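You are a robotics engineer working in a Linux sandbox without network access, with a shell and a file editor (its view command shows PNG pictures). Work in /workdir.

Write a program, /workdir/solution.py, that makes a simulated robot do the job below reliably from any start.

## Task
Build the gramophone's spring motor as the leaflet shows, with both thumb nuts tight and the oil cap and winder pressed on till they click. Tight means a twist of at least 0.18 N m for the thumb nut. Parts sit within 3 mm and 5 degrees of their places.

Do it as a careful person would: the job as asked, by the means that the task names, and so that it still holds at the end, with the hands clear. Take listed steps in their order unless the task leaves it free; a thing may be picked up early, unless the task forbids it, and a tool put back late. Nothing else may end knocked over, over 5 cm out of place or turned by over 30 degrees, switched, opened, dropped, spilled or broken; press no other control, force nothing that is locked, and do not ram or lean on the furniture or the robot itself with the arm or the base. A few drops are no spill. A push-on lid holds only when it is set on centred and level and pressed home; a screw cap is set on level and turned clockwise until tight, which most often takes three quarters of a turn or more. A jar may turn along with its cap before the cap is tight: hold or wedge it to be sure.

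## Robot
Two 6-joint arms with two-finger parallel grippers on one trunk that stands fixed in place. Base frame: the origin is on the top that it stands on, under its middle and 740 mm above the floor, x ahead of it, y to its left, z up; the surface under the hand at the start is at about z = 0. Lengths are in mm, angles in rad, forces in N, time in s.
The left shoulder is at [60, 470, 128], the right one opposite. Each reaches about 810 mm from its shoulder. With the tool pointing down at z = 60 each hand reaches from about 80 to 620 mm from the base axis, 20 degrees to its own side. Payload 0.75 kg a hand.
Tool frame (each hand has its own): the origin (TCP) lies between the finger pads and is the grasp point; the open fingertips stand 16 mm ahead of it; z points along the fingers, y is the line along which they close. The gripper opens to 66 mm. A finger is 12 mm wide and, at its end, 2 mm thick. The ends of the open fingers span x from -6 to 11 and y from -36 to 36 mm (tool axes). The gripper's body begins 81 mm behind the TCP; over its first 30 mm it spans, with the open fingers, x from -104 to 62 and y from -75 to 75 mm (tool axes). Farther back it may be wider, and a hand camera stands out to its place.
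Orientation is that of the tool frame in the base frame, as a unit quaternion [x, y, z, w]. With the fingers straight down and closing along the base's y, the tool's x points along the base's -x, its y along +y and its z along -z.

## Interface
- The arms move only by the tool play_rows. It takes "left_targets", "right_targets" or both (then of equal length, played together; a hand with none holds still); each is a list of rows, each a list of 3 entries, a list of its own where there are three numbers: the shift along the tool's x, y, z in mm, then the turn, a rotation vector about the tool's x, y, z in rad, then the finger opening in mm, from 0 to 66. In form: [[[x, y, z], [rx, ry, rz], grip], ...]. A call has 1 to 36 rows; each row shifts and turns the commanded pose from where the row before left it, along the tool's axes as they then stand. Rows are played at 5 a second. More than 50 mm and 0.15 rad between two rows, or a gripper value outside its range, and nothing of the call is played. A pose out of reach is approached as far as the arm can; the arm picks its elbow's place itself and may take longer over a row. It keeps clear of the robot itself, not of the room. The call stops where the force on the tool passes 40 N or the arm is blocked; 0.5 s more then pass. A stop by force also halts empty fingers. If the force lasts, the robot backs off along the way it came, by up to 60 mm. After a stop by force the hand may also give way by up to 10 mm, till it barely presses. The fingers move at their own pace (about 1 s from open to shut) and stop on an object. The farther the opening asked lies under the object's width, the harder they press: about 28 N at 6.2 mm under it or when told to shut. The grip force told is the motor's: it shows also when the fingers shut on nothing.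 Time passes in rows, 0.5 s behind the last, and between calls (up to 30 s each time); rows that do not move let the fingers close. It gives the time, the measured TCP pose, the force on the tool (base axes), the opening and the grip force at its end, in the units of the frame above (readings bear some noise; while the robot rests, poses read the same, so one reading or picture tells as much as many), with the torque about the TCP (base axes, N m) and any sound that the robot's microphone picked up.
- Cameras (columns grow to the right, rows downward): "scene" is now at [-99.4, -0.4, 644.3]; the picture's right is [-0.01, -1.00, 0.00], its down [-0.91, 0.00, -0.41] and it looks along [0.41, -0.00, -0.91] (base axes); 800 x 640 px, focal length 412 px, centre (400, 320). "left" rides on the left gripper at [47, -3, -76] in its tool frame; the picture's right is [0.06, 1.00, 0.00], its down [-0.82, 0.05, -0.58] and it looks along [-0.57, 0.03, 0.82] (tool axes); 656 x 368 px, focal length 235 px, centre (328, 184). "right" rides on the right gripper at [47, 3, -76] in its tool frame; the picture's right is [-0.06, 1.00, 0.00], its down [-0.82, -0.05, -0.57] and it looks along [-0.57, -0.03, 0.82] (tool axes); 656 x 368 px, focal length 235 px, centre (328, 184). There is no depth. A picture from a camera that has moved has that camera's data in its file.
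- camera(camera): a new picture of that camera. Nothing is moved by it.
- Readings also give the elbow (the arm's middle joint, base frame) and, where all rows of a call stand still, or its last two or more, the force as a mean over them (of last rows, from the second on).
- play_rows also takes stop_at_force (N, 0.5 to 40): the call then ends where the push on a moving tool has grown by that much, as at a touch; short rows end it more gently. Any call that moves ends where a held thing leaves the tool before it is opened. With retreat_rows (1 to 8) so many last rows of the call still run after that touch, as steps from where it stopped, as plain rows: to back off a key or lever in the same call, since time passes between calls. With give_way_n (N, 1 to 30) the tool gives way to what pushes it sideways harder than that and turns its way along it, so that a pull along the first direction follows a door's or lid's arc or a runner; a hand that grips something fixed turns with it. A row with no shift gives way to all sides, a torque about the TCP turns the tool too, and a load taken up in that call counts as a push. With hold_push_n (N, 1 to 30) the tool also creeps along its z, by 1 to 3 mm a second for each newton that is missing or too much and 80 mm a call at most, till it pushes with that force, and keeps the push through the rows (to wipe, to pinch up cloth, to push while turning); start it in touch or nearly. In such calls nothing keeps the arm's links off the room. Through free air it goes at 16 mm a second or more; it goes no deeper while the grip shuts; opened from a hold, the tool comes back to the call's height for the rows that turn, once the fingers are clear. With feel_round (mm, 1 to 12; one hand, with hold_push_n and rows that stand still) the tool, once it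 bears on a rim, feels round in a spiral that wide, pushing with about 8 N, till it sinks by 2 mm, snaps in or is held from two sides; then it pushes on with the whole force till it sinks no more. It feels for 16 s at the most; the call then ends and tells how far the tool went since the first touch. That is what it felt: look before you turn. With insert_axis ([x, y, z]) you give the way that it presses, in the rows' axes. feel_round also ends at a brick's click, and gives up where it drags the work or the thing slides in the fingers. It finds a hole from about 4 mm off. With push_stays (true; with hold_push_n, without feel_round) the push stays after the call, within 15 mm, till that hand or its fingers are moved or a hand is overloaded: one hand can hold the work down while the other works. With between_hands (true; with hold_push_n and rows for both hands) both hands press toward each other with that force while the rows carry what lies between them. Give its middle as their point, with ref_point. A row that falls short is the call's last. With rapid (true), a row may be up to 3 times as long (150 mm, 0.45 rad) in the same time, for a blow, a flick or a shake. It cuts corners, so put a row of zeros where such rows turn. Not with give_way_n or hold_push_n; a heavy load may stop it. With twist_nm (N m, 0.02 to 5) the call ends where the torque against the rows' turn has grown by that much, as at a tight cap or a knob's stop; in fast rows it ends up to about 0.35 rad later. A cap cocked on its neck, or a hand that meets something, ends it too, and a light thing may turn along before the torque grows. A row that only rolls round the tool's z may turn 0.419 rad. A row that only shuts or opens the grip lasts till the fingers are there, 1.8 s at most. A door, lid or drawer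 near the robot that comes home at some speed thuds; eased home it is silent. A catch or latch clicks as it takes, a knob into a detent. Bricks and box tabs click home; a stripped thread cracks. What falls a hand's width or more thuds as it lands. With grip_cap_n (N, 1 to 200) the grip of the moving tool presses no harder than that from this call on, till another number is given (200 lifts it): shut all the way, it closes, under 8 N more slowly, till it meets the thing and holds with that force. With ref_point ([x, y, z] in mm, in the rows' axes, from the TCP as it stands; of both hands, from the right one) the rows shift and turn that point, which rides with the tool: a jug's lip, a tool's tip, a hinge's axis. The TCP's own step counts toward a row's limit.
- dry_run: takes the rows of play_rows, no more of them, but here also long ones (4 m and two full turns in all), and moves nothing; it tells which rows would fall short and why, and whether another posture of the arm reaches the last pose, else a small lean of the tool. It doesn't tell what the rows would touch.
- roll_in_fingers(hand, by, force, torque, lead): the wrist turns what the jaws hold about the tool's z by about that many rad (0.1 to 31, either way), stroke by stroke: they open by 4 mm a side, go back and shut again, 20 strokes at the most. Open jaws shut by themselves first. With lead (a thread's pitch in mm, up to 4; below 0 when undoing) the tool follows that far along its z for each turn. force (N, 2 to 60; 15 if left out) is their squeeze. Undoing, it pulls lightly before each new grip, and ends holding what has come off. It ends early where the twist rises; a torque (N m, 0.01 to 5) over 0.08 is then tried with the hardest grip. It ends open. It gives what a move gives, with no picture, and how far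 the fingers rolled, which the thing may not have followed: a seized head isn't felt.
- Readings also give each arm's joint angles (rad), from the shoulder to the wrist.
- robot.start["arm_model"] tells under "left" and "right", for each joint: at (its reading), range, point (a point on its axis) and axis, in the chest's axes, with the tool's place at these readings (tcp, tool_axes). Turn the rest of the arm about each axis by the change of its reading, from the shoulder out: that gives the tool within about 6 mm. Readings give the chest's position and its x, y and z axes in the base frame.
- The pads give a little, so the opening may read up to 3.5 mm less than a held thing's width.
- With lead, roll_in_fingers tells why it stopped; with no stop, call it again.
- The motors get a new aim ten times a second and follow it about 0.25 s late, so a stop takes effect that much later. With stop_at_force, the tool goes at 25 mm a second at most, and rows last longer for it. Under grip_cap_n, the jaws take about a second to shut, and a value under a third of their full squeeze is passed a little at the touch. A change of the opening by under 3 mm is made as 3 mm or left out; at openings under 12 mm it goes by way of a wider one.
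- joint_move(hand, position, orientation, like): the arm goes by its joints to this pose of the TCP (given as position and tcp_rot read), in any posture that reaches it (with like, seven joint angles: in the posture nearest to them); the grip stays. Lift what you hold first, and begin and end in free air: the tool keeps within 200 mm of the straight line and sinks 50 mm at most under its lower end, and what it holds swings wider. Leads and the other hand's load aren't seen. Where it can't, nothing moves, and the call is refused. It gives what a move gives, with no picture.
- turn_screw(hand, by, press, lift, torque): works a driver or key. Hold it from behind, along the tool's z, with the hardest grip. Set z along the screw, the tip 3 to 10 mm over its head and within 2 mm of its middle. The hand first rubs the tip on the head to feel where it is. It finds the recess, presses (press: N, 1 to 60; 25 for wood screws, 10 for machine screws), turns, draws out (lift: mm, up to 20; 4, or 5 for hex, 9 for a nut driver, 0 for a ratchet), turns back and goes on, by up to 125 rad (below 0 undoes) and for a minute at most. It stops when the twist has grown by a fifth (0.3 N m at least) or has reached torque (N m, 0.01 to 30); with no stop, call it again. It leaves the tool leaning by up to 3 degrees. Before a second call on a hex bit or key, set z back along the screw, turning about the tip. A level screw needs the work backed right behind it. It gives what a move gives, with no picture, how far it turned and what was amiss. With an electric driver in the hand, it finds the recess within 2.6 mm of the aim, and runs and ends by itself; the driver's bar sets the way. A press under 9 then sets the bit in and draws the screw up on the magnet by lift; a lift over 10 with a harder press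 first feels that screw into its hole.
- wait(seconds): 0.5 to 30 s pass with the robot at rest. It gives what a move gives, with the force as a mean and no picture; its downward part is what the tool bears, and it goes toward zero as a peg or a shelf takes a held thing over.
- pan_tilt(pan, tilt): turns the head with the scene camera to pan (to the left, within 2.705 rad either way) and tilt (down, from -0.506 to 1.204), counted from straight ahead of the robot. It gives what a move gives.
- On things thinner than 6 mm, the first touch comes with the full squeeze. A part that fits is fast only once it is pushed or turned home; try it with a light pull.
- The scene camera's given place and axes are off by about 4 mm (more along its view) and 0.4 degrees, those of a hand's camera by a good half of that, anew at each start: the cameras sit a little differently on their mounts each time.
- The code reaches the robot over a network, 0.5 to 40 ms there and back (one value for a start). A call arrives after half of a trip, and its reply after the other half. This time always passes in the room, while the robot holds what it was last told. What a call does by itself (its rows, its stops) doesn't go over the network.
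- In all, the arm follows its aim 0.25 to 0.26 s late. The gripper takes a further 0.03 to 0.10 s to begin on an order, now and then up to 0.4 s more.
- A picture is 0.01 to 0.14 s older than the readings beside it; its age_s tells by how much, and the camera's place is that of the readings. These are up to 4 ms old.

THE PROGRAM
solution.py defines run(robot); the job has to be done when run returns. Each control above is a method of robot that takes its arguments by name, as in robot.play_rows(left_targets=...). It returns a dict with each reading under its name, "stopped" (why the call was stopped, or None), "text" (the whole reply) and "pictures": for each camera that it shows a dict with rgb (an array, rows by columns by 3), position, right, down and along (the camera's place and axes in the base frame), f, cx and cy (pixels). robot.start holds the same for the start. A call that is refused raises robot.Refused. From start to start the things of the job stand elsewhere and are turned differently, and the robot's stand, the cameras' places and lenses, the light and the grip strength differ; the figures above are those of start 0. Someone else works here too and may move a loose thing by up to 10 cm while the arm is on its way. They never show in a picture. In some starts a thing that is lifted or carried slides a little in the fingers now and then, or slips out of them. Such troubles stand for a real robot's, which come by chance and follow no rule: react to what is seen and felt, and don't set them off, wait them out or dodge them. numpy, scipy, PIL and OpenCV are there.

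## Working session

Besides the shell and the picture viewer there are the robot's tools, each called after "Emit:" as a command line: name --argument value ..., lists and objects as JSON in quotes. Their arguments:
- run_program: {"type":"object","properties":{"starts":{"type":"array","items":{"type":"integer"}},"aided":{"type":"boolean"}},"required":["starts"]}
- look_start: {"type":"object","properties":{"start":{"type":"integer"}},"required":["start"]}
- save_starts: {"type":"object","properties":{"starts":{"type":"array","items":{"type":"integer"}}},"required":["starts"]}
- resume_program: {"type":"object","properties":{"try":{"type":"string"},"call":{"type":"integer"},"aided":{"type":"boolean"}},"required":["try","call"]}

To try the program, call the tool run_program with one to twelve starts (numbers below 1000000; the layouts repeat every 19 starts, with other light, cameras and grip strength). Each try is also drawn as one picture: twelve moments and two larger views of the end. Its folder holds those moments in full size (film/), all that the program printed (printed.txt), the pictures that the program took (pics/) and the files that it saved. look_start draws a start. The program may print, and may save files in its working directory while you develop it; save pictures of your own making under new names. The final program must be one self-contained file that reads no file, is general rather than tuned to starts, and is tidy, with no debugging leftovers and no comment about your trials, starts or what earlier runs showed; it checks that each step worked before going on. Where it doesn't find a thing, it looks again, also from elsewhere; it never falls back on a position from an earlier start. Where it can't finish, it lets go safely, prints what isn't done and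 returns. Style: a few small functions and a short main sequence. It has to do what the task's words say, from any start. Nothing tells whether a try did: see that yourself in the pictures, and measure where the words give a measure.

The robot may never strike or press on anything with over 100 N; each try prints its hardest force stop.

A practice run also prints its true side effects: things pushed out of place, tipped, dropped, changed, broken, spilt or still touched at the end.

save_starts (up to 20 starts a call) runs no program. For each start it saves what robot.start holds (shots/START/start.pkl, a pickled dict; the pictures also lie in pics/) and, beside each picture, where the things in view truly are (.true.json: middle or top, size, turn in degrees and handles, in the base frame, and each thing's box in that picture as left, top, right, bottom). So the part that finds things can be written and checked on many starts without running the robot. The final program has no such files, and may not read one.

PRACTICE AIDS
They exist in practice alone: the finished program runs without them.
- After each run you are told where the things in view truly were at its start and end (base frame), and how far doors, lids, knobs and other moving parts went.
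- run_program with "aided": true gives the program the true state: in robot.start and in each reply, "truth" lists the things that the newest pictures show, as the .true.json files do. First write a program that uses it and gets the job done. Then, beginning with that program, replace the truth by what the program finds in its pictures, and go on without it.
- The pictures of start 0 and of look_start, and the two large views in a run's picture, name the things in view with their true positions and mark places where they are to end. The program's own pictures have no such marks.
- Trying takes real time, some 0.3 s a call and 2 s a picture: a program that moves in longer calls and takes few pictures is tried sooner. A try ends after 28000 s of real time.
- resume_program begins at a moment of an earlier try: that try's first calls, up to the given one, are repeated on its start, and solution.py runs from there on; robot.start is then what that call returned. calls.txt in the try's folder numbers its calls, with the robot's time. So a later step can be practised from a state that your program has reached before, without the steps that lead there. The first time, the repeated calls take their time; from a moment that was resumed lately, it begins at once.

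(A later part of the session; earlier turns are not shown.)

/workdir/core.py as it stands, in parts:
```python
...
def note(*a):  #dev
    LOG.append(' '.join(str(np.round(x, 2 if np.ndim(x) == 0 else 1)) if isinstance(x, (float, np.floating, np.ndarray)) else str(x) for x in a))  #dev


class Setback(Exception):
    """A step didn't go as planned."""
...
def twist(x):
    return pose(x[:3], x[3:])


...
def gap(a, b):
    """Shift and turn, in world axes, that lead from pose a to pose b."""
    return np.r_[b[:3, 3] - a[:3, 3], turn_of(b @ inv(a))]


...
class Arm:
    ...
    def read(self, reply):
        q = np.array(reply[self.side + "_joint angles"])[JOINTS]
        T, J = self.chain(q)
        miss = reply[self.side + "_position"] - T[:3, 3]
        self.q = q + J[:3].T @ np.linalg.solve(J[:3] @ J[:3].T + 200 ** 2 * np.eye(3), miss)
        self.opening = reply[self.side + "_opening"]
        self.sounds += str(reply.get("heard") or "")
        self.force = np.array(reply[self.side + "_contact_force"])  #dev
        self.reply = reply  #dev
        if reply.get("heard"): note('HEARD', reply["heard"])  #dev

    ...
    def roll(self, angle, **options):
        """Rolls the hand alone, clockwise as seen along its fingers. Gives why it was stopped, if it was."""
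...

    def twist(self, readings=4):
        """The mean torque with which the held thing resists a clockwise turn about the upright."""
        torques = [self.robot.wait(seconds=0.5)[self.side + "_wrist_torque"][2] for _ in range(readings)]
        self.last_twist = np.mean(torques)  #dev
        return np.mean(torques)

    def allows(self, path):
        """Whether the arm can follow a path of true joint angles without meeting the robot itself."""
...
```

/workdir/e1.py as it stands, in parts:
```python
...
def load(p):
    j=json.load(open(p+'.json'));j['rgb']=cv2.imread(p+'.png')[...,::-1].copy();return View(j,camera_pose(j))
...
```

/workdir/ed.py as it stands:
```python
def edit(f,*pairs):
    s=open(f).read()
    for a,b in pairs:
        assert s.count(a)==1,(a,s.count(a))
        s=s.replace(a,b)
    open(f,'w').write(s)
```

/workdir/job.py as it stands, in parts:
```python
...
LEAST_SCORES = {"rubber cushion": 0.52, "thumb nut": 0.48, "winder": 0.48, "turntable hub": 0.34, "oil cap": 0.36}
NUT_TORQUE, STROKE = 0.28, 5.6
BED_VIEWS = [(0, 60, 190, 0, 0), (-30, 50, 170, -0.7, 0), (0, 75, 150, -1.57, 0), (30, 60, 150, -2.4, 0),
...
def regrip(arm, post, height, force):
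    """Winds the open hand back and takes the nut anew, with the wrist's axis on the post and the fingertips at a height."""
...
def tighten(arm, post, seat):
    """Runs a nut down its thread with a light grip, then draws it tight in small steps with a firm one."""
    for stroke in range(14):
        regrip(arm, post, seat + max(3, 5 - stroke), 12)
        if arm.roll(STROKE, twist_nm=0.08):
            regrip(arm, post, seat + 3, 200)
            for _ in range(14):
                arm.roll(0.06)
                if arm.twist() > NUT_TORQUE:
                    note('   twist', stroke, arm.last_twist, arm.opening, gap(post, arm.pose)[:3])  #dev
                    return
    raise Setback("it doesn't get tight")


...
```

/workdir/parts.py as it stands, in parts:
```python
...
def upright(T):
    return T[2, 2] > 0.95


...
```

```bash
cd /workdir && for d in runs/02[2-5]_* runs/031_*; do [ -f $d/log.txt ] && echo -n "$(basename $d | cut -d_ -f2 | sed s/start//):$(grep '^closed' $d/log.txt | head -3 | awk '{s+=$3} END {printf "%.0f", s/NR}') "; done; echo; grep -h "twist" runs/02[2-5]_*/log.txt | awk '{print $2":"$3}' | tr '\n' ' '
```

```text
1:30 13:32 2:24 3:33 5:27 9:33 42:33 44:33 45:30 46:26 48:33 49:28 50:33 52:33 53:33 54:30 55:33 56:29 52:33 43:29 46:26 47:33 51:33 55:33 56:29 57:30 58:33 59:32 60:32 61:33 72:24 102:33 106:30 107:28 112:31 113:33 114:33 115:25 116:29 117:33 118:33 
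6:0.1 6:0.14 6:0.18 6:0.16 6:0.23 6:0.25 6:0.31 6:0.22 6:0.2 6:0.12 6:0.11 6:0.07 6:0.09 6:0.19 6:0.26 6:0.29 6:0.28 6:0.4 7:0.11 7:0.18 7:0.25 7:0.27 7:0.35 6:0.14 6:0.17 6:0.22 6:0.21 6:0.2 6:0.04 6:0.15 6:0.21 6:0.26 6:0.29 6:0.33 6:0.2 6:0.19 6:0.2 6:0.14 6:0.06 6:0.14 6:0.25 6:0.23 6:0.36 6:0.16 6:0.15 6:0.19 6:0.18 6:0.18 6:0.06 6:0.13 6:0.2 6:0.19 6:0.26 6:0.28 6:0.3 6:0.17 6:0.2 6:0.18 6:0.15 6:0.08 6:0.18 6:0.27 6:0.28 6:0.25 6:0.34 6:0.2 6:0.24 6:0.23 6:0.39 6:0.13 6:0.12 6:0.14 6:0.24 6:0.23 6:0.25 6:0.28 6:0.31 6:0.18 6:0.19 6:0.27 6:0.31 6:0.07 6:0.07 6:0.12 6:0.18 6:0.12 6:0.14 6:0.19 6:0.21 6:0.26 6:0.32 6:0.03 6:0.13 6:0.15 6:0.15 6:0.23 6:0.23 6:0.35 6:0.11 6:0.08 6:0.1 6:0.09 6:0.05 6:0.11 6:0.18 6:0.18 6:0.22 6:0.21 6:0.29 6:0.08 6:0.1 6:0.14 6:0.14 6:0.12 6:0.09 6:0.04 6:0.06 6:0.15 6:0.16 6:0.25 6:0.22 6:0.31 6:0.14 6:0.17 6:0.2 6:0.22 6:0.23 6:0.26 6:0.3 6:0.08 6:0.05 6:0.07 6:0.08 6:0.07 6:0.1 6:0.14 6:0.15 6:0.18 6:0.2 6:0.23 6:0.29 6:0.13 6:0.1 6:0.05 6:0.12 6:0.12 6:0.17 6:0.16 6:0.2 6:0.2 6:0.28 6:0.24 6:0.26 6:0.26 6:0.09 7:0.22 7:0.26 7:0.28 7:0.31 6:0.06 6:0.1 6:0.11 6:0.13 6:0.16 6:0.15 6:0.2 6:0.2 6:0.22 6:0.24 6:0.28 6:0.27 6:0.26 6:0.25 7:0.17 7:0.22 7:0.31 6:0.11 6:0.15 6:0.16 6:0.2 6:0.2 6:0.21 6:0.17 6:0.15 6:0.14 6:0.04 6:0.16 6:0.22 6:0.28 6:0.32 6:0.16 6:0.18 6:0.23 6:0.24 6:0.26 6:0.3 6:0.05 6:0.14 6:0.09 6:0.19 6:0.21 6:0.18 6:0.22 6:0.28 6:0.22 6:0.19 6:0.31 6:0.06 6:0.13 6:0.16 6:0.19 6:0.22 6:0.25 6:0.26 6:0.22 6:0.19 6:0.14 6:0.13 6:0.15 6:0.15 6:0.26 7:0.17 7:0.18 7:0.15 7:0.12 7:0.03 7:0.16 7:0.25 7:0.26 7:0.29 6:0.08 6:0.09 6:0.11 6:0.12 6:0.16 6:0.16 6:0.19 6:0.24 6:0.29 6:0.09 6:0.12 6:0.14 6:0.2 6:0.22 6:0.24 6:0.31 6:0.16 6:0.17 6:0.2 6:0.14 6:0.1 6:0.09 6:0.16 6:0.26 6:0.26 6:0.32 6:0.08 6:0.1 6:0.12 6:0.17 6:0.17 6:0.14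 6:0.14 6:0.06 6:0.13 6:0.2 6:0.23 6:0.28 6:0.26 6:0.31 6:0.07 6:0.01 6:0.08 6:0.1 6:0.11 6:0.16 6:0.15 6:0.18 6:0.2 6:0.24 6:0.27 6:0.24 6:0.26 6:0.24 7:0.07 7:0.16 7:0.23 7:0.27 7:0.27 7:0.28 7:0.26 7:0.16 7:0.09 7:0.18 7:0.21 7:0.23 7:0.07 7:-0.1 8:0.02 8:0.03 8:0.13 8:0.26 8:0.32 6:0.1 6:0.14 6:0.15 6:0.21 6:0.24 6:0.25 6:0.17 6:0.2 6:0.16 6:0.08 6:0.05 6:0.1 6:0.22 6:0.19 7:0.12 7:0.08 7:0.01 7:0.12 7:0.19 7:0.3 6:0.08 6:0.13 6:0.15 6:0.18 6:0.17 6:0.19 6:0.27 6:0.26 6:0.29 7:0.04 7:0.14 7:0.23 7:0.24 7:0.26 7:0.31 6:0.09 6:0.07 6:0.12 6:0.13 6:0.16 6:0.2 6:0.21 6:0.23 6:0.26 6:0.29 6:0.11 6:0.18 6:0.23 6:0.26 6:0.27 6:0.28 6:0.26 6:0.19 6:0.15 6:0.17 6:0.07 6:0.05 6:0.2 6:0.29 6:0.13 6:0.13 6:0.15 6:0.14 6:0.08 6:0.12 6:0.13 6:0.14 6:0.19 6:0.2 6:0.21 6:0.19 6:0.04 6:0.07 7:0.16 7:0.19 7:0.21 7:0.22 7:0.27 7:0.25 7:0.14 7:0.13 7:0.14 7:0.18 7:0.21 7:0.16 7:0.12 7:0.01 8:0.03 8:0.11 8:0.16 8:0.21 8:0.31 6:0.14 6:0.18 6:0.21 6:0.25 6:0.28 6:0.32 6:0.13 6:0.15 6:0.15 6:0.22 6:0.23 6:0.19 6:0.18 6:0.1 6:0.07 6:0.07 6:0.2 6:0.27 6:0.3 6:0.06 6:0.1 6:0.09 6:0.13 6:0.16 6:0.22 6:0.19 6:0.23 6:0.25 6:0.27 6:0.27 6:0.28 6:0.26 6:0.13 7:0.21 7:0.3 6:0.09 6:0.11 6:0.12 6:0.13 6:0.16 6:0.16 6:0.16 6:0.16 6:0.12 6:0.11 6:0.19 6:0.23 6:0.28 6:0.28 7:0.14 7:0.15 7:0.0 7:0.12 7:0.17 7:0.26 7:0.3 6:0.18 6:0.18 6:0.22 6:0.26 6:0.28 6:0.26 6:0.23 6:0.2 6:0.17 6:0.02 6:0.17 6:0.24 6:0.25 6:0.3 6:0.08 6:0.13 6:0.1 6:0.14 6:0.17 6:0.22 6:0.25 6:0.25 6:0.29 6:0.11 6:0.18 6:0.18 6:0.19 6:0.18 6:0.11 6:0.13 6:0.06 6:0.05 6:0.22 6:0.24 6:0.28 6:0.06 6:0.1 6:0.06 6:0.06 6:0.14 6:0.12 6:0.14 6:0.2 6:0.22 6:0.15 6:0.19 6:0.13 6:0.07 6:0.06 7:0.22 7:0.2 7:0.18 7:0.14 7:0.08 7:0.06 7:0.15 7:0.23 7:0.27 7:0.31 6:0.1 6:0.09 6:0.11 6:0.15 6:0.13 6:0.12 6:0.14 6:0.09 6:0.03 6:0.12 6:0.19 6:0.19 6:0.24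 6:0.3 6:0.12 6:0.13 6:0.2 6:0.19 6:0.22 6:0.27 6:0.29 6:0.08 6:0.05 6:0.09 6:0.14 6:0.16 6:0.15 6:0.17 6:0.24 6:0.22 6:0.34 6:0.08 6:0.11 6:0.14 6:0.18 6:0.19 6:0.2 6:0.22 6:0.23 6:0.26 6:0.23 6:0.2 6:0.09 6:0.12 6:0.13 7:0.26 7:0.25 7:0.22 7:0.2 7:0.15 7:0.1 7:0.05 7:0.08 7:0.28 7:0.33 6:0.07 6:0.1 6:0.1 6:0.12 6:0.14 6:0.13 6:0.16 6:0.2 6:0.22 6:0.24 6:0.26 6:0.27 6:0.27 6:0.22 7:0.11 7:0.17 7:0.23 7:0.3 6:0.15 6:0.16 6:0.11 6:0.2 6:0.22 6:0.25 6:0.29 6:0.08 6:0.11 6:0.12 6:0.11 6:0.14 6:0.06 6:0.12 6:0.18 6:0.19 6:0.19 6:0.24 6:0.29 6:0.06 6:0.06 6:0.07 6:0.09 6:0.12 6:0.1 6:0.13 6:0.16 6:0.24 6:0.22 6:0.29 6:0.05 6:0.09 6:0.09 6:-0.03 6:0.1 6:0.12 6:0.14 6:0.15 6:0.17 6:0.21 6:0.21 6:0.25 6:0.26 6:0.25 7:0.06 7:0.11 7:0.18 7:0.24 7:0.21 7:0.28 6:0.09 6:0.11 6:0.13 6:0.17 6:0.16 6:0.18 6:0.2 6:0.24 6:0.24 6:0.2 6:0.18 6:0.18 6:0.16 6:0.15 7:0.24 7:0.24 7:0.23 7:0.18 7:0.17 7:0.12 7:0.06 7:0.1 7:0.19 7:0.29 6:0.15 6:0.13 6:0.19 6:0.16 6:0.14 6:0.14 6:0.14 6:0.12 6:0.1 6:0.12 6:0.17 6:0.24 6:0.26 6:0.29 
```

```bash
cd /workdir && python3 -c "
import json,glob
f=glob.glob('shots/0/pics/*scene*.true.json')[0]
d=json.load(open(f)); print((d if isinstance(d,list) else d['things'])[0])"
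cat > solution.py <<'E'
import numpy as np
def run(robot):
    side='right'
    def nuts():
        r=robot.camera(camera=side)
        return [{k:v for k,v in t.items() if k in('yaw','turn','turned','turn_deg','yaw_deg')} for t in r.get('truth') or [] if t['name']=='thumb nut' and t['centre'][1]<0]
    print(nuts())
    for i in range(6):
        r=robot.play_rows(**{side+'_targets':[[[0,0,0],[0,0,0.1],0]]})
        print(i,r['stopped'],r[side+'_wrist_torque'][2],r[side+'_opening'],r[side+'_joint angles'][6],r[side+'_position'],nuts())
    robot.play_rows(**{side+'_targets':[[[0,0,0],[0,0,0],40]]})
    robot.wait(seconds=10)
    print(nuts())
E
```

```text
{'name': 'fibre wheel', 'centre': [18.0, 273.0, 19.0], 'size': [45.0, 45.0, 38.0], 'yaw': 120.0, 'tilt': 0, 'foot_top_z': [0.0, 38.0], 'box': [206, 408, 238, 440]}
```

Emit:
resume_program --try "027_start106" --call 912 --aided true

```text
start 106: the program ran to its end; ended at 1079 s after 16 calls; force stops 0; side effects: none; picture: runs/034_start106/film.png
truly, at the start (base frame, mm): fibre wheel middle [40.0, 166.0, 19.0], turned 3.0 degrees; spring barrel middle [120.0, 320.0, 13.0], turned 143.0 degrees; brass wheel middle [225.0, 283.0, 20.0], turned 123.0 degrees; ratchet middle [176.0, 173.0, 8.0], turned -135.0 degrees; governor middle [342.0, 298.0, 20.0], turned -20.0 degrees; motor bridge middle [278.0, -251.0, 27.0], turned -70.0 degrees; pillar middle [414.0, -314.0, 21.0], turned 15.0 degrees; rubber cushion middle [290.0, -57.0, 5.0], turned 52.0 degrees; pillar middle [78.0, -209.0, 21.0], turned 6.0 degrees; rubber cushion middle [78.0, -346.0, 5.0], turned 73.0 degrees; turntable hub middle [110.0, 184.0, 9.0], turned -144.0 degrees; thumb nut middle [174.0, -281.0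, 7.0], turned 110.0 degrees; thumb nut middle [-5.0, -167.0, 7.0], turned -175.0 degrees; oil cap middle [105.0, 74.0, 9.0], turned 159.0 degrees; winder middle [170.0, -377.0, 9.0], turned 125.0 degrees; bridge rest middle [278.0, -251.0, 11.0], turned -70.0 degrees
truly, at the end (base frame, mm): fibre wheel middle [200.0, -23.0, 37.0], turned 8.0 degrees; spring barrel middle [200.0, 45.0, 31.0], turned 129.0 degrees; brass wheel middle [200.0, 10.0, 38.0], turned 77.0 degrees; ratchet middle [200.0, 45.0, 51.0], turned -150.0 degrees; governor middle [203.0, -53.0, 38.0], turned -84.0 degrees; motor bridge middle [200.0, 0.0, 64.0], turned -90.0 degrees; pillar middle [200.0, -90.0, 39.0], turned 67.0 degrees; pillar middle [200.0, 91.0, 39.0], turned -54.0 degrees; rubber cushion middle [200.0, -90.0, 73.0], turned -23.0 degrees; turntable hub middle [110.0, 184.0, 9.0], turned -144.0 degrees; thumb nut middle [200.0, -90.0, 84.0], turned 114.0 degrees; thumb nut middle [200.0, 90.0, 84.0], turned 78.0 degrees; oil cap middle [105.0, 74.0, 9.0], turned 159.0 degrees; winder middle [170.0, -377.0, 9.0], turned 125.0 degrees; motor bed middle [200.0, 0.0, 48.0], turned -90.0 degrees; bridge rest middle [278.0, -251.0, 11.0], turned -70.0 degrees
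[{'yaw': 132.0}]
0 None 0.17 24.7 -2.723 [196.4, -78.9, 93.6] [{'yaw': 128.0}]
1 None 0.24 24.7 -2.632 [196.5, -79.0, 93.6] [{'yaw': 123.0}]
2 None 0.3 24.7 -2.532 [196.6, -79.1, 93.6] [{'yaw': 118.0}]
3 None 0.38 24.8 -2.449 [196.8, -79.1, 93.6] [{'yaw': 114.0}]
4 None 0.28 24.8 -2.337 [197.7, -79.1, 93.7] [{'yaw': 114.0}]
5 None 0.12 24.3 -2.218 [199.4, -78.9, 93.8] [{'yaw': 114.0}]
[{'yaw': 114.0}]
```

```bash
cd /workdir && mkdir -p bak/c8 && cp core.py parts.py calib.py room.py job.py bak/c8/ && python3 - <<'E'
from ed import edit
edit('core.py',
('''    def twist(self, readings=4):
        """The mean torque with which the held thing resists a clockwise turn about the upright."""
        torques = [self.robot.wait(seconds=0.5)[self.side + "_wrist_torque"][2] for _ in range(readings)]
        self.last_twist = np.mean(torques)  #dev
        return np.mean(torques)

''',''),
('''        self.opening = reply[self.side + "_opening"]
''','''        self.opening, self.torque = reply[self.side + "_opening"], reply[self.side + "_wrist_torque"][2]
'''))
edit('job.py',
('''    for stroke in range(14):
        regrip(arm, post, seat + max(3, 5 - stroke), 12)
        if arm.roll(STROKE, twist_nm=0.08):
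            regrip(arm, post, seat + 3, 200)
            for _ in range(14):
                arm.roll(0.06)
                if arm.twist() > NUT_TORQUE:
                    note('   twist', stroke, arm.last_twist, arm.opening, gap(post, arm.pose)[:3])  #dev
                    return
    raise Setback("it doesn't get tight")
''','''    torques = [0]
    for stroke in range(14):
        regrip(arm, post, seat + max(3, 5 - stroke), 12)
        if not arm.roll(STROKE, twist_nm=0.08):
            note('   free', arm.torque)  #dev
            continue
        regrip(arm, post, seat + 3, 200)
        width = arm.opening
        for _ in range(10):
            arm.roll(0.09)
            torques.append(arm.torque)
            if np.mean(sorted(torques)[-2:]) > NUT_TORQUE:
                note('   twist', stroke, torques, arm.opening, gap(post, arm.pose)[:3])  #dev
                return
            if arm.opening < width - 0.7:  # the fingers are rolling off the nut
                break
    raise Setback("it doesn't get tight")
'''),
('NUT_TORQUE, STROKE = 0.28, 5.6','NUT_TORQUE, STROKE = 0.29, 5.6'))
E
cp stub.py solution.py; cat stub.py; cat resume.txt; grep -n "def twist\|\.twist(" *.py | head
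```

```text
import sys,os,pickle,time,traceback; sys.path.insert(0,'/workdir')
from job import *
np.set_printoptions(precision=1, suppress=True, linewidth=200)
class Proxy:
    def __init__(s,r,n=0): s.r,s.n,s.start,s.Refused=r,n,r.start,r.Refused
    def __getattr__(s,k):
        def f(**a):
            s.n+=1;return getattr(s.r,k)(**a)
        return f
def attach(b,r):
    b.robot=r
    for a in b.arms: a.robot=r
def run(robot):
    r=Proxy(robot)
    if robot.start['t']>1:
        path=open('/workdir/resume.txt').read().strip();b=pickle.load(open('/workdir/'+path,'rb'));r.n=int(path.split('_')[-1][:-4]);attach(b,r)
    else: b=Bench(r)
    try:
        if b.bed is None: prepare(b)
        for step in STEPS[len(b.mounted):int(open("/workdir/upto.txt").read())]:
            attach(b,None)
            for a in b.arms: a.reply=None
            pickle.dump(b,open(f'state{len(b.mounted)}_{r.n}.pkl','wb'));attach(b,r)
            note('=====',step.name,step.post,r.n);carry_out(b,step)
        for a in b.arms: b.park(a)
    except Exception: print(traceback.format_exc()[-250:]);note(traceback.format_exc())
    finally:
        pickle.dump(dict(pics=PICS),open('log.pkl','wb'));open('log.txt','w').write('\n'.join(LOG))
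runs/025_start60/state4_266.pkl
core.py:34:def twist(x):
core.py:38:def twist_of(T):
final_v1.py:37:def twist(x):
final_v1.py:41:def twist_of(T):
final_v1.py:389:    def twist(self, readings=4):
final_v1.py:1600:                if arm.twist() > NUT_TORQUE:
```

Emit:
run_program --starts '[2,72,115,46,119,120,121,122,123,124]' --aided true

```text
start 2: the program ran to its end; ended at 4121 s after 2929 calls; force stops 0; side effects: none; picture: runs/035_start2/film.png
truly, at the start (base frame, mm): fibre wheel middle [84.0, 312.0, 19.0], turned 46.0 degrees; spring barrel middle [196.0, 275.0, 13.0], turned -99.0 degrees; brass wheel middle [277.0, 318.0, 32.0], turned -138.0 degrees; ratchet middle [455.0, 390.0, 8.0], turned 3.0 degrees; governor middle [354.0, 220.0, 20.0], turned -93.0 degrees; motor bridge middle [298.0, -146.0, 27.0], turned -89.0 degrees; pillar middle [-4.0, -249.0, 21.0], turned 155.0 degrees; rubber cushion middle [176.0, -300.0, 5.0], turned -150.0 degrees; pillar middle [109.0, -151.0, 21.0], turned -140.0 degrees; rubber cushion middle [380.0, -153.0, 5.0], turned 127.0 degrees; turntable hub middle [326.0, 87.0, 9.0], turned 43.0 degrees; thumb nut middle [68.0, -196.0, 7.0], turned -67.0 degrees; thumb nut middle [131.0, -237.0, 7.0], turned -16.0 degrees; oil cap middle [108.0, 100.0, 9.0], turned 64.0 degrees; winder middle [36.0, 159.0, 9.0], turned -53.0 degrees; bridge rest middle [298.0, -146.0, 11.0], turned -89.0 degrees
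truly, at the end (base frame, mm): fibre wheel middle [200.0, 77.0, 37.0], turned 37.0 degrees; spring barrel middle [200.0, 145.0, 31.0], turned -175.0 degrees; brass wheel middle [200.0, 109.0, 38.0], turned 162.0 degrees; governor middle [202.0, 45.0, 38.0], turned -136.0 degrees; motor bridge middle [200.0, 101.0, 65.0], turned -90.0 degrees; pillar middle [200.0, 10.0, 39.0], turned 172.0 degrees; rubber cushion middle [200.0, 21.0, 78.0], turned -173.0 degrees; pillar middle [200.0, 190.0, 39.0], turned -178.0 degrees; rubber cushion middle [200.0, 190.0, 74.0], turned 112.0 degrees; turntable hub middle [103.0, 33.0, 9.0], turned 82.0 degrees; thumb nut middle [68.0, -196.0, 7.0], turned -67.0 degrees; thumb nut middle [312.0, 109.0, 7.0], turned -94.0 degrees; oil cap middle [208.0, -69.0, 9.0], turned 110.0 degrees; winder middle [103.0, -41.0, 9.0], turned 100.0 degrees; motor bed middle [200.0, 100.0, 48.0], turned -90.0 degrees; leaflet middle [537.0, 51.0, 133.0], turned -87.0 degrees
SETBACK rubber cushion it isn't on its post
SETBACK rubber cushion it can't be seen or got at
SETBACK rubber cushion it can't be seen or got at
SETBACK rubber cushion it can't be seen or got at
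         ~~~~~~~~~^^^^^^^^
  File "/workdir/job.py", line 863, in carry_out
    raise Setback(f"{step.name} on post {step.post + 1}: {trouble or 'it never got into the right hand'}")
core.Setback: rubber cushion on post 6: it can't be seen or got at

start 72: the program ran to its end; ended at 1194 s after 1018 calls; force stops 0; side effects: none; picture: runs/035_start72/film.png
truly, at the start (base frame, mm): fibre wheel middle [82.0, 141.0, 19.0], turned -162.0 degrees; spring barrel middle [193.0, 183.0, 13.0], turned -133.0 degrees; brass wheel middle [304.0, 329.0, 32.0], turned -154.0 degrees; ratchet middle [287.0, 152.0, 8.0], turned -123.0 degrees; governor middle [66.0, 277.0, 20.0], turned 55.0 degrees; motor bridge middle [295.0, -276.0, 27.0], turned -90.0 degrees; pillar middle [109.0, -343.0, 21.0], turned 92.0 degrees; rubber cushion middle [360.0, -245.0, 5.0], turned 114.0 degrees; pillar middle [20.0, -102.0, 21.0], turned -94.0 degrees; rubber cushion middle [284.0, -127.0, 5.0], turned -23.0 degrees; turntable hub middle [373.0, -46.0, 9.0], turned -51.0 degrees; thumb nut middle [103.0, -97.0, 7.0], turned -60.0 degrees; thumb nut middle [325.0, 12.0, 7.0], turned 76.0 degrees; oil cap middle [19.0, -198.0, 9.0], turned -49.0 degrees; winder middle [326.0, 81.0, 9.0], turned 161.0 degrees; leaflet middle [513.0, 43.0, 133.0], turned -90.0 degrees
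truly, at the end (base frame, mm): fibre wheel middle [200.0, -23.0, 37.0], turned -89.0 degrees; spring barrel middle [200.0, 45.0, 31.0], turned -164.0 degrees; brass wheel middle [200.0, 10.0, 38.0], turned 146.0 degrees; governor middle [198.0, -51.0, 38.0], turned 59.0 degrees; motor bridge middle [200.0, 0.0, 64.0], turned -90.0 degrees; pillar middle [200.0, -89.0, 39.0], turned 112.0 degrees; pillar middle [200.0, 91.0, 39.0], turned -135.0 degrees; turntable hub middle [200.0, -23.0, 77.0], turned -111.0 degrees; thumb nut middle [200.0, -90.0, 84.0], turned -27.0 degrees; thumb nut middle [200.0, 90.0, 84.0], turned 23.0 degrees; oil cap middle [200.0, -53.0, 78.0], turned -64.0 degrees; winder middle [200.0, 45.0, 89.0], turned 90.0 degrees; bridge rest middle [295.0, -276.0, 11.0], turned -90.0 degrees; wheel board middle [322.0, 264.0, 13.0], turned -88.0 degrees; mug middle [570.0, -530.0, 48.0], turned -78.0 degrees
SETBACK fibre wheel the fibre wheel isn't where it was seen

start 115: the program ran to its end; ended at 1037 s after 872 calls; force stops 0; side effects: none; picture: runs/035_start115/film.png
truly, at the start (base frame, mm): fibre wheel middle [207.0, 266.0, 19.0], turned 59.0 degrees; spring barrel middle [100.0, 314.0, 13.0], turned -39.0 degrees; brass wheel middle [39.0, 133.0, 20.0], turned -128.0 degrees; ratchet middle [109.0, 132.0, 8.0], turned -93.0 degrees; governor middle [291.0, 275.0, 20.0], turned -69.0 degrees; motor bridge middle [286.0, -266.0, 27.0], turned -90.0 degrees; pillar middle [126.0, -191.0, 21.0], turned -102.0 degrees; rubber cushion middle [187.0, -285.0, 5.0], turned 7.0 degrees; pillar middle [111.0, 43.0, 21.0], turned -89.0 degrees; rubber cushion middle [349.0, -171.0, 5.0], turned 4.0 degrees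; turntable hub middle [204.0, 147.0, 9.0], turned 96.0 degrees; thumb nut middle [130.0, -279.0, 7.0], turned -105.0 degrees; thumb nut middle [305.0, -114.0, 7.0], turned -9.0 degrees; oil cap middle [74.0, -272.0, 9.0], turned -8.0 degrees; winder middle [213.0, -183.0, 9.0], turned 73.0 degrees; leaflet middle [498.0, -88.0, 133.0], turned -92.0 degrees
truly, at the end (base frame, mm): fibre wheel middle [200.0, -23.0, 37.0], turned 29.0 degrees; spring barrel middle [200.0, 44.0, 31.0], turned -53.0 degrees; brass wheel middle [200.0, 8.0, 38.0], turned -131.0 degrees; ratchet middle [200.0, 45.0, 51.0], turned -136.0 degrees; governor middle [203.0, -55.0, 38.0], turned -115.0 degrees; motor bridge middle [200.0, -1.0, 64.0], turned -90.0 degrees; pillar middle [200.0, -91.0, 39.0], turned -82.0 degrees; pillar middle [200.0, 90.0, 39.0], turned -87.0 degrees; rubber cushion middle [200.0, 90.0, 73.0], turned -112.0 degrees; turntable hub middle [200.0, -23.0, 77.0], turned 138.0 degrees; thumb nut middle [200.0, -90.0, 84.0], turned -125.0 degrees; thumb nut middle [200.0, 90.0, 84.0], turned -64.0 degrees; oil cap middle [200.0, -53.0, 78.0], turned -8.0 degrees; winder middle [200.0, 45.0, 89.0], turned 90.0 degrees; bridge rest middle [286.0, -266.0, 11.0], turned -90.0 degrees; wheel board middle [334.0, 243.0, 13.0], turned -89.0 degrees

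start 46: the program ran to its end; ended at 2405 s after 1739 calls; force stops 0; side effects: none; picture: runs/035_start46/film.png
truly, at the start (base frame, mm): fibre wheel middle [329.0, 70.0, 19.0], turned -62.0 degrees; spring barrel middle [177.0, 212.0, 13.0], turned 92.0 degrees; brass wheel middle [45.0, 204.0, 20.0], turned 115.0 degrees; ratchet middle [67.0, 182.0, 8.0], turned 171.0 degrees; governor middle [345.0, 279.0, 20.0], turned -115.0 degrees; motor bridge middle [269.0, -284.0, 27.0], turned -89.0 degrees; pillar middle [318.0, -60.0, 21.0], turned -74.0 degrees; rubber cushion middle [105.0, -197.0, 5.0], turned 116.0 degrees; pillar middle [359.0, -313.0, 21.0], turned 66.0 degrees; rubber cushion middle [55.0, 69.0, 5.0], turned -37.0 degrees; turntable hub middle [130.0, 345.0, 9.0], turned -131.0 degrees; thumb nut middle [170.0, -159.0, 7.0], turned 128.0 degrees; thumb nut middle [320.0, -122.0, 7.0], turned 64.0 degrees; oil cap middle [203.0, -239.0, 9.0], turned -3.0 degrees; winder middle [80.0, -58.0, 9.0], turned -92.0 degrees; wheel board middle [280.0, 245.0, 13.0], turned -90.0 degrees
truly, at the end (base frame, mm): fibre wheel middle [201.0, -23.0, 37.0], turned -93.0 degrees; spring barrel middle [202.0, 45.0, 31.0], turned 62.0 degrees; brass wheel middle [201.0, 9.0, 38.0], turned -81.0 degrees; governor middle [203.0, -55.0, 38.0], turned -138.0 degrees; motor bridge middle [202.0, 0.0, 64.0], turned -91.0 degrees; pillar middle [203.0, 90.0, 39.0], turned -23.0 degrees; rubber cushion middle [200.0, -90.0, 73.0], turned 112.0 degrees; pillar middle [201.0, -90.0, 39.0], turned -112.0 degrees; turntable hub middle [201.0, -24.0, 77.0], turned -158.0 degrees; thumb nut middle [200.0, -90.0, 84.0], turned 120.0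 degrees; thumb nut middle [203.0, 90.0, 84.0], turned -98.0 degrees; oil cap middle [201.0, -53.0, 78.0], turned 71.0 degrees; winder middle [202.0, 45.0, 89.0], turned 89.0 degrees; bridge rest middle [269.0, -284.0, 11.0], turned -89.0 degrees; wheel board middle [280.0, 245.0, 13.0], turned -90.0 degrees; mug middle [570.0, -530.0, 48.0], turned -78.0 degrees
SETBACK pillar stopped in row 3 (left hand): the held thing left the tool; the comman
SETBACK pillar the pillar isn't where it was seen
SETBACK pillar stopped in row 3 (left hand): the held thing left the tool; the comman

start 119: the program ran to its end; ended at 1179 s after 979 calls; force stops 0; side effects: none; picture: runs/035_start119/film.png
truly, at the start (base frame, mm): fibre wheel middle [49.0, 169.0, 19.0], turned -95.0 degrees; spring barrel middle [228.0, 375.0, 13.0], turned 84.0 degrees; brass wheel middle [359.0, 199.0, 20.0], turned 120.0 degrees; ratchet middle [335.0, -6.0, 8.0], turned -86.0 degrees; governor middle [121.0, 345.0, 20.0], turned -11.0 degrees; motor bridge middle [336.0, -275.0, 27.0], turned -76.0 degrees; pillar middle [380.0, 52.0, 21.0], turned 71.0 degrees; rubber cushion middle [313.0, -124.0, 5.0], turned 21.0 degrees; pillar middle [205.0, -280.0, 21.0], turned -46.0 degrees; rubber cushion middle [224.0, -358.0, 5.0], turned -171.0 degrees; turntable hub middle [180.0, 172.0, 9.0], turned -15.0 degrees; thumb nut middle [297.0, -79.0, 7.0], turned -11.0 degrees; thumb nut middle [3.0, -147.0, 7.0], turned 9.0 degrees; oil cap middle [274.0, 143.0, 9.0], turned -16.0 degrees; winder middle [81.0, -285.0, 9.0], turned 20.0 degrees; bridge rest middle [336.0, -275.0, 11.0], turned -76.0 degrees
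truly, at the end (base frame, mm): fibre wheel middle [200.0, -23.0, 37.0], turned -95.0 degrees; spring barrel middle [200.0, 45.0, 31.0], turned 17.0 degrees; brass wheel middle [200.0, 9.0, 38.0], turned 75.0 degrees; motor bridge middle [200.0, 0.0, 64.0], turned -90.0 degrees; pillar middle [200.0, 90.0, 39.0], turned 67.0 degrees; pillar middle [200.0, -90.0, 39.0], turned -1.0 degrees; rubber cushion middle [200.0, -90.0, 73.0], turned -113.0 degrees; turntable hub middle [200.0, -23.0, 77.0], turned -61.0 degrees; thumb nut middle [200.0, 90.0, 84.0], turned -29.0 degrees; thumb nut middle [200.0, -90.0, 84.0], turned -57.0 degrees; oil cap middle [200.0, -53.0, 78.0], turned -16.0 degrees; winder middle [200.0, 45.0, 89.0], turned 90.0 degrees; bridge rest middle [336.0, -275.0, 11.0], turned -76.0 degrees; wheel board middle [280.0, 245.0, 13.0], turned -90.0 degrees; mug middle [570.0, -530.0, 48.0], turned -78.0 degrees
SETBACK rubber cushion stopped in row 3 (right hand): the held thing left the tool; the comma
SETBACK rubber cushion it isn't on its post

start 120: the program ran to its end; ended at 1095 s after 936 calls; force stops 0; side effects: none; picture: runs/035_start120/film.png
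truly, at the start (base frame, mm): fibre wheel middle [55.0, 123.0, 19.0], turned -164.0 degrees; spring barrel middle [79.0, 316.0, 13.0], turned 143.0 degrees; brass wheel middle [359.0, 337.0, 20.0], turned -47.0 degrees; ratchet middle [53.0, -71.0, 8.0], turned -15.0 degrees; governor middle [42.0, 216.0, 20.0], turned 125.0 degrees; motor bridge middle [282.0, -232.0, 27.0], turned -90.0 degrees; pillar middle [315.0, 29.0, 21.0], turned 84.0 degrees; rubber cushion middle [95.0, -344.0, 5.0], turned 56.0 degrees; pillar middle [107.0, -252.0, 21.0], turned 109.0 degrees; rubber cushion middle [392.0, 140.0, 5.0], turned 66.0 degrees; turntable hub middle [162.0, 339.0, 9.0], turned 34.0 degrees; thumb nut middle [408.0, -224.0, 7.0], turned -110.0 degrees; thumb nut middle [197.0, -240.0, 7.0], turned 56.0 degrees; oil cap middle [125.0, -173.0, 9.0], turned 25.0 degrees; winder middle [297.0, 138.0, 9.0], turned -70.0 degrees; bridge rest middle [282.0, -232.0, 11.0], turned -90.0 degrees
truly, at the end (base frame, mm): fibre wheel middle [200.0, 27.0, 37.0], turned -178.0 degrees; spring barrel middle [200.0, 94.0, 31.0], turned 143.0 degrees; brass wheel middle [200.0, 59.0, 38.0], turned -106.0 degrees; governor middle [197.0, -4.0, 38.0], turned 114.0 degrees; motor bridge middle [200.0, 49.0, 64.0], turned -90.0 degrees; pillar middle [200.0, 140.0, 39.0], turned 68.0 degrees; rubber cushion middle [200.0, -40.0, 73.0], turned -22.0 degrees; pillar middle [200.0, -40.0, 39.0], turned 123.0 degrees; turntable hub middle [200.0, 27.0, 77.0], turned 4.0 degrees; thumb nut middle [200.0, 140.0, 84.0], turned -129.0 degrees; thumb nut middle [200.0, -40.0, 84.0], turned 66.0 degrees; oil cap middle [200.0, -3.0, 78.0], turned 39.0 degrees; winder middle [200.0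, 95.0, 89.0], turned 90.0 degrees; wheel board middle [296.0, 313.0, 13.0], turned -79.0 degrees; bridge rest middle [282.0, -232.0, 11.0], turned -90.0 degrees; mug middle [570.0, -480.0, 48.0], turned -78.0 degrees
SETBACK rubber cushion the rubber cushion isn't where it was seen

start 121: the program ran to its end; ended at 1217 s after 963 calls; force stops 0; side effects: none; picture: runs/035_start121/film.png
truly, at the start (base frame, mm): fibre wheel middle [60.0, 118.0, 19.0], turned 108.0 degrees; spring barrel middle [370.0, 277.0, 13.0], turned -176.0 degrees; brass wheel middle [331.0, 175.0, 20.0], turned -7.0 degrees; ratchet middle [66.0, 314.0, 8.0], turned -157.0 degrees; governor middle [205.0, 340.0, 20.0], turned -174.0 degrees; motor bridge middle [223.0, -320.0, 27.0], turned -109.0 degrees; pillar middle [364.0, 72.0, 21.0], turned 18.0 degrees; rubber cushion middle [78.0, -344.0, 5.0], turned -135.0 degrees; pillar middle [301.0, -73.0, 21.0], turned -52.0 degrees; rubber cushion middle [462.0, -280.0, 5.0], turned 29.0 degrees; turntable hub middle [98.0, 31.0, 9.0], turned -166.0 degrees; thumb nut middle [-7.0, -263.0, 7.0], turned -160.0 degrees; thumb nut middle [78.0, -24.0, 7.0], turned -172.0 degrees; oil cap middle [167.0, 239.0, 9.0], turned -164.0 degrees; winder middle [351.0, -177.0, 9.0], turned -10.0 degrees; leaflet middle [532.0, 50.0, 133.0], turned -91.0 degrees
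truly, at the end (base frame, mm): fibre wheel middle [200.0, -23.0, 37.0], turned 108.0 degrees; spring barrel middle [200.0, 45.0, 31.0], turned 138.0 degrees; brass wheel middle [200.0, 9.0, 38.0], turned -52.0 degrees; governor middle [198.0, -55.0, 38.0], turned 131.0 degrees; motor bridge middle [199.0, 0.0, 64.0], turned -90.0 degrees; pillar middle [200.0, 90.0, 39.0], turned -23.0 degrees; rubber cushion middle [200.0, -90.0, 73.0], turned 151.0 degrees; pillar middle [200.0, -90.0, 39.0], turned -22.0 degrees; turntable hub middle [200.0, -23.0, 77.0], turned -121.0 degrees; thumb nut middle [200.0, -90.0, 84.0], turned 160.0 degrees; thumb nut middle [200.0, 90.0, 84.0], turned -126.0 degrees; oil cap middle [200.0, -53.0, 78.0], turned 165.0 degrees; winder middle [200.0, 45.0, 89.0], turned 90.0 degrees; bridge rest middle [223.0, -320.0, 11.0], turned -109.0 degrees; wheel board middle [276.0, 263.0, 13.0], turned -88.0 degrees; mug middle [570.0, -530.0, 48.0], turned -78.0 degrees
SETBACK spring barrel stopped in row 1 (left hand): the held thing left the tool; the comman
SETBACK thumb nut stopped in row 1 (left hand): the held thing left the tool; the comman

start 122: the program ran to its end; ended at 1527 s after 1105 calls; force stops 0; side effects: none; picture: runs/035_start122/film.png
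truly, at the start (base frame, mm): fibre wheel middle [329.0, 70.0, 19.0], turned -62.0 degrees; spring barrel middle [177.0, 212.0, 13.0], turned 92.0 degrees; brass wheel middle [45.0, 204.0, 20.0], turned 115.0 degrees; ratchet middle [67.0, 182.0, 8.0], turned 171.0 degrees; governor middle [344.0, 279.0, 20.0], turned -115.0 degrees; motor bridge middle [269.0, -284.0, 27.0], turned -89.0 degrees; pillar middle [318.0, -60.0, 21.0], turned -74.0 degrees; rubber cushion middle [105.0, -197.0, 5.0], turned 116.0 degrees; pillar middle [360.0, -313.0, 21.0], turned 66.0 degrees; rubber cushion middle [55.0, 69.0, 5.0], turned -37.0 degrees; turntable hub middle [129.0, 345.0, 9.0], turned -131.0 degrees; thumb nut middle [170.0, -159.0, 7.0], turned 128.0 degrees; thumb nut middle [320.0, -122.0, 7.0], turned 64.0 degrees; oil cap middle [203.0, -239.0, 9.0], turned -3.0 degrees; winder middle [80.0, -58.0, 9.0], turned -92.0 degrees; leaflet middle [502.0, 18.0, 133.0], turned -83.0 degrees
truly, at the end (base frame, mm): fibre wheel middle [200.0, -23.0, 37.0], turned -92.0 degrees; spring barrel middle [200.0, 45.0, 31.0], turned 63.0 degrees; brass wheel middle [200.0, 9.0, 38.0], turned -96.0 degrees; governor middle [202.0, -55.0, 38.0], turned -142.0 degrees; motor bridge middle [200.0, 0.0, 64.0], turned -90.0 degrees; pillar middle [200.0, 91.0, 39.0], turned -111.0 degrees; rubber cushion middle [200.0, -90.0, 73.0], turned 114.0 degrees; pillar middle [200.0, -90.0, 39.0], turned 125.0 degrees; turntable hub middle [200.0, -23.0, 77.0], turned -160.0 degrees; thumb nut middle [200.0, -90.0, 84.0], turned 122.0 degrees; thumb nut middle [200.0, 90.0, 84.0], turned 13.0 degrees; oil cap middle [200.0, -53.0, 78.0], turned 86.0 degrees; winder middle [200.0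, 45.0, 89.0], turned 90.0 degrees; bridge rest middle [269.0, -284.0, 11.0], turned -89.0 degrees; wheel board middle [280.0, 245.0, 13.0], turned -90.0 degrees; mug middle [570.0, -530.0, 48.0], turned -78.0 degrees
SETBACK motor bridge stopped in row 3 (right hand): the held thing left the tool; the comma
SETBACK rubber cushion the rubber cushion isn't where it was seen
SETBACK winder the hands can't meet

start 123: the program ran to its end; ended at 1469 s after 1114 calls; force stops 0; side effects: none; picture: runs/035_start123/film.png
truly, at the start (base frame, mm): fibre wheel middle [62.0, 177.0, 19.0], turned -162.0 degrees; spring barrel middle [175.0, 268.0, 13.0], turned 63.0 degrees; brass wheel middle [329.0, 272.0, 20.0], turned -61.0 degrees; ratchet middle [343.0, 289.0, 8.0], turned 9.0 degrees; governor middle [90.0, -8.0, 20.0], turned -7.0 degrees; motor bridge middle [334.0, -284.0, 27.0], turned -93.0 degrees; pillar middle [309.0, -142.0, 21.0], turned -81.0 degrees; rubber cushion middle [17.0, -197.0, 5.0], turned 123.0 degrees; pillar middle [259.0, -156.0, 21.0], turned -141.0 degrees; rubber cushion middle [59.0, -299.0, 5.0], turned 82.0 degrees; turntable hub middle [41.0, -78.0, 9.0], turned -93.0 degrees; thumb nut middle [292.0, 58.0, 7.0], turned 78.0 degrees; thumb nut middle [98.0, -181.0, 7.0], turned 109.0 degrees; oil cap middle [166.0, -392.0, 9.0], turned -10.0 degrees; winder middle [149.0, -316.0, 9.0], turned -57.0 degrees; leaflet middle [506.0, 81.0, 133.0], turned -97.0 degrees
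truly, at the end (base frame, mm): fibre wheel middle [200.0, -23.0, 37.0], turned -162.0 degrees; spring barrel middle [200.0, 45.0, 31.0], turned 35.0 degrees; brass wheel middle [200.0, 9.0, 38.0], turned -46.0 degrees; governor middle [202.0, -51.0, 38.0], turned -45.0 degrees; motor bridge middle [200.0, 0.0, 64.0], turned -90.0 degrees; pillar middle [200.0, 90.0, 39.0], turned -68.0 degrees; pillar middle [200.0, -90.0, 39.0], turned -112.0 degrees; rubber cushion middle [200.0, -90.0, 73.0], turned 67.0 degrees; turntable hub middle [200.0, -23.0, 77.0], turned -122.0 degrees; thumb nut middle [200.0, 90.0, 84.0], turned -20.0 degrees; thumb nut middle [200.0, -90.0, 84.0], turned 106.0 degrees; oil cap middle [200.0, -53.0, 78.0], turned -78.0 degrees; winder middle [200.0, 45.0, 89.0], turned 90.0 degrees; bridge rest middle [334.0, -284.0, 11.0], turned -93.0 degrees; wheel board middle [276.0, 212.0, 13.0], turned -89.0 degrees; mug middle [570.0, -530.0, 48.0], turned -78.0 degrees

start 124: the program ran to its end; ended at 1063 s after 919 calls; force stops 0; side effects: none; picture: runs/035_start124/film.png
truly, at the start (base frame, mm): fibre wheel middle [182.0, 199.0, 19.0], turned 37.0 degrees; spring barrel middle [373.0, 362.0, 13.0], turned -1.0 degrees; brass wheel middle [330.0, 127.0, 20.0], turned -19.0 degrees; ratchet middle [111.0, -78.0, 8.0], turned -34.0 degrees; governor middle [206.0, 268.0, 20.0], turned -176.0 degrees; motor bridge middle [256.0, -269.0, 27.0], turned -94.0 degrees; pillar middle [373.0, -18.0, 21.0], turned -102.0 degrees; rubber cushion middle [324.0, -224.0, 5.0], turned 152.0 degrees; pillar middle [117.0, -274.0, 21.0], turned -149.0 degrees; rubber cushion middle [287.0, -14.0, 5.0], turned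 38.0 degrees; turntable hub middle [63.0, 203.0, 9.0], turned -42.0 degrees; thumb nut middle [92.0, -331.0, 7.0], turned 70.0 degrees; thumb nut middle [332.0, 60.0, 7.0], turned 31.0 degrees; oil cap middle [176.0, 357.0, 9.0], turned -87.0 degrees; winder middle [368.0, -94.0, 9.0], turned 80.0 degrees; wheel board middle [280.0, 245.0, 13.0], turned -90.0 degrees
truly, at the end (base frame, mm): fibre wheel middle [200.0, -23.0, 37.0], turned 8.0 degrees; spring barrel middle [200.0, 45.0, 31.0], turned -76.0 degrees; brass wheel middle [200.0, 9.0, 38.0], turned -64.0 degrees; governor middle [199.0, -56.0, 38.0], turned 155.0 degrees; motor bridge middle [199.0, 1.0, 64.0], turned -90.0 degrees; pillar middle [200.0, 90.0, 39.0], turned -160.0 degrees; rubber cushion middle [200.0, -90.0, 73.0], turned -112.0 degrees; pillar middle [200.0, -90.0, 39.0], turned -134.0 degrees; turntable hub middle [200.0, -23.0, 77.0], turned -42.0 degrees; thumb nut middle [200.0, -90.0, 84.0], turned 5.0 degrees; thumb nut middle [200.0, 90.0, 84.0], turned -22.0 degrees; oil cap middle [200.0, -53.0, 78.0], turned -132.0 degrees; winder middle [200.0, 45.0, 89.0], turned 90.0 degrees; bridge rest middle [256.0, -270.0, 11.0], turned -94.0 degrees; wheel board middle [280.0, 245.0, 13.0], turned -90.0 degrees; mug middle [570.0, -530.0, 48.0], turned -78.0 degrees
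SETBACK rubber cushion the rubber cushion isn't where it was seen
```

```bash
cd /workdir && grep -h "twist" runs/035_*/log.txt | cut -c1-150; grep -h "  free" runs/035_*/log.txt | awk '{print $2}' | sort -n | awk '{a[NR]=$1;s+=$1} END {print a[1],a[int(NR*0.1)],s/NR,a[int(NR*0.9)],a[NR]}'; n=$(grep -n "===== rubber cushion 5" runs/035_start2/log.txt | cut -d: -f1); sed -n "$n,+48p" runs/035_start2/log.txt | cut -c1-190
```

```text
   twist 6 [0, 0.14, 0.18, 0.23, 0.27, 0.3, 0.37] 24.8 [-1.  -0.2 95.2]
   twist 6 [0, 0.2, 0.24, 0.34] 24.8 [ 0.1  0.4 97.6]
   twist 6 [0, 0.13, 0.11, 0.16, 0.26, 0.33] 25.1 [-0.5 -0.2 97.5]
   twist 6 [0, 0.2, 0.22, 0.31, 0.24, 0.18, 0.04, 0.26, 0.36] 24.8 [-0.3  0.1 95.1]
   twist 6 [0, 0.06, 0.2, 0.25, 0.29, 0.28, 0.32] 24.7 [-0.8 -1.4 95.3]
   twist 7 [0, 0.09, 0.05, 0.12, 0.1, 0.15, 0.18, 0.18, 0.29, 0.2, 0.15, 0.3] 24.7 [ 0.1  0.8 95.9]
   twist 6 [0, 0.14, 0.2, 0.23, 0.26, 0.36] 24.6 [ 0.1  0.5 95. ]
   twist 6 [0, 0.12, 0.13, 0.2, 0.25, 0.31, 0.41] 24.6 [-0.2 -0.2 96.2]
   twist 6 [0, 0.23, 0.3, 0.36] 24.9 [-0.4 -0.9 96.8]
   twist 6 [0, 0.15, 0.26, 0.3, 0.21, 0.14, 0.19, 0.32] 24.6 [-1.1 -0.3 96.1]
   twist 6 [0, 0.24, 0.33, 0.4] 24.8 [ 0.2 -0.2 96.7]
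   twist 6 [0, 0.13, 0.19, 0.27, 0.33] 24.5 [-0.9  0.3 96. ]
   twist 6 [0, 0.27, 0.33] 24.6 [ 0.4 -0.2 96.4]
   twist 6 [0, 0.2, 0.28, 0.31] 24.9 [-0.2  0.5 95.8]
   twist 8 [0, 0.14, 0.04, 0.18, 0.13, 0.18, 0.17, 0.24, 0.27, 0.26, 0.13, 0.06, 0.26, 0.33] 24.7 [ 2.6  0.8 95.4]
   twist 6 [0, 0.14, 0.11, 0.15, 0.13, 0.2, 0.23, 0.28, 0.3] 24.8 [ 0.2  0.  95.7]
   twist 6 [0, 0.13, 0.2, 0.23, 0.31, 0.37] 24.7 [ 0.4 -0.4 96.4]
   twist 6 [0, 0.1, 0.17, 0.1, 0.18, 0.23, 0.25, 0.3, 0.32] 24.7 [ 0.4  0.  95.4]
-0.04 -0.02 0.0203704 0.05 0.08
===== rubber cushion 5 563
survey 31 [] []
reach rubber cushion right [ 176.3 -305.9   -0. ] yaw 60.0 lean 14.32 room 4
   #80
inspect rubber cushion [-0.3  1.1  0.   0.   0.   0. ] ['rubber -0:1.00', 'thumb n-0:0.31', 'oil cap0:0.31', 'turntab-0:0.23']
   #81
sight 1.01 [0.1 0.2 0.  0. ]
   push 3 [ 179.5 -299.6   16.8] [0.6 1.6 5.4] 
table at 2.05
   #82
sight 0.97 [-0.1  0.1  0.   0. ]
closed 16.4 15.3 16 [ 2.1  0.6 19. ]
set aside rubber cushion [315.  15.   0.]
   down [315.8  15.7  -1.3] [ 2.9  2.2 14.6]
survey 33 [] []
reach rubber cushion left [313.4  16.8  -0. ] yaw -60.0 lean 0.0 room 4
   #83
inspect rubber cushion [0.5 0.7 0.  0.  0.  0. ] ['rubber -0:0.95', 'oil cap0:0.39', 'thumb n-0:0.29', 'turntab-0:0.26']
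   #84
sight 0.96 [-0.1 -0.2  0.   0. ]
   push 3 [315.9  14.6  16.9] [ 1.6 -1.5  3.3] 
table at 1.17
   #85
sight 0.9 [-0.2  0.2  0.   0. ]
closed 16.7 15.5 16 [ 4.1  0.3 19. ]
   #86
in hand 0.53 [ 0.3 -0.2  0.  -0.  -0.   0. ] ([-3.0, 6.0, 3.0], 5)
bed 1.0 [0.4 0.6 0.3] 0.04
near [ 0.   0.3 93.5 -0.  -0.1  0. ] F [ 0.2 -1.8  3.1] 16.4
sunk [-0.1  1.1 86.   0.8  0.2  0.1] F [-1.3  4.   8.4] 16.4
   push 4 [199.8   7.5 104.7] [ 3.4 -9.9  5.9] 
felt [-3.3  5.9 85.7  1.7  0.1 -0.3] F [ 0.8 -6.1  4.8] 16.4
   #87
on axis rubber cushion 0.57 [ 0.4 -0. ] ([-3.0, 5.0, 4.0], 4)
lowered [-0.6  0.6 66.8  0.   0.  -0.1] F [ 0.7 -2.  11.5] 15.8
   #88
mounted rubber cushion 0.24 [-0.   6.7] [([200.0, 21.0, 78.0], 90)]
SETBACK it isn't on its post
survey 30 [('rubber cushion', [200.0, 21.0, 78.0], 90, 53)] []
   #89
peer [328.4  81.5  -0. ] [('turntable hub', array([329.,  82.,   0.]), np.float64(0.5)), ('turntable hub', array([330.,  83.,  -0.]), np.float64(0.49))] [[200.0, 21.0, 78.0], [200.0, 190.0, 
   #90
peer [300.  70.   0.] [('oil cap', array([111.,  98.,   0.]), np.float64(0.5)), ('turntable hub', array([330.,  82.,  -0.]), np.float64(0.5)), ('turntable hub', array([330.,  82.,  -0.]), np
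   #91
peer [300. -70.   0.] [('turntable hub', array([330.,  81.,  -0.]), np.float64(0.58))] [[200.0, 21.0, 78.0], [200.0, 190.0, 74.0]]
   #92
peer [110.  70.   0.] [('winder', array([ 54., 168.,  14.]), np.float64(0.71)), ('winder', array([ 54., 168.,  14.]), np.float64(0.71)), ('winder', array([ 54., 168.,  14.]), np.float64(0.71
   #93
peer [110. -70.   0.] [('winder', array([ 54., 169.,  14.]), np.float64(0.79)), ('oil cap', array([111.,  98.,   0.]), np.float64(0.6)), ('thumb nut', array([  69., -200.,   -0.]), np.float6
```

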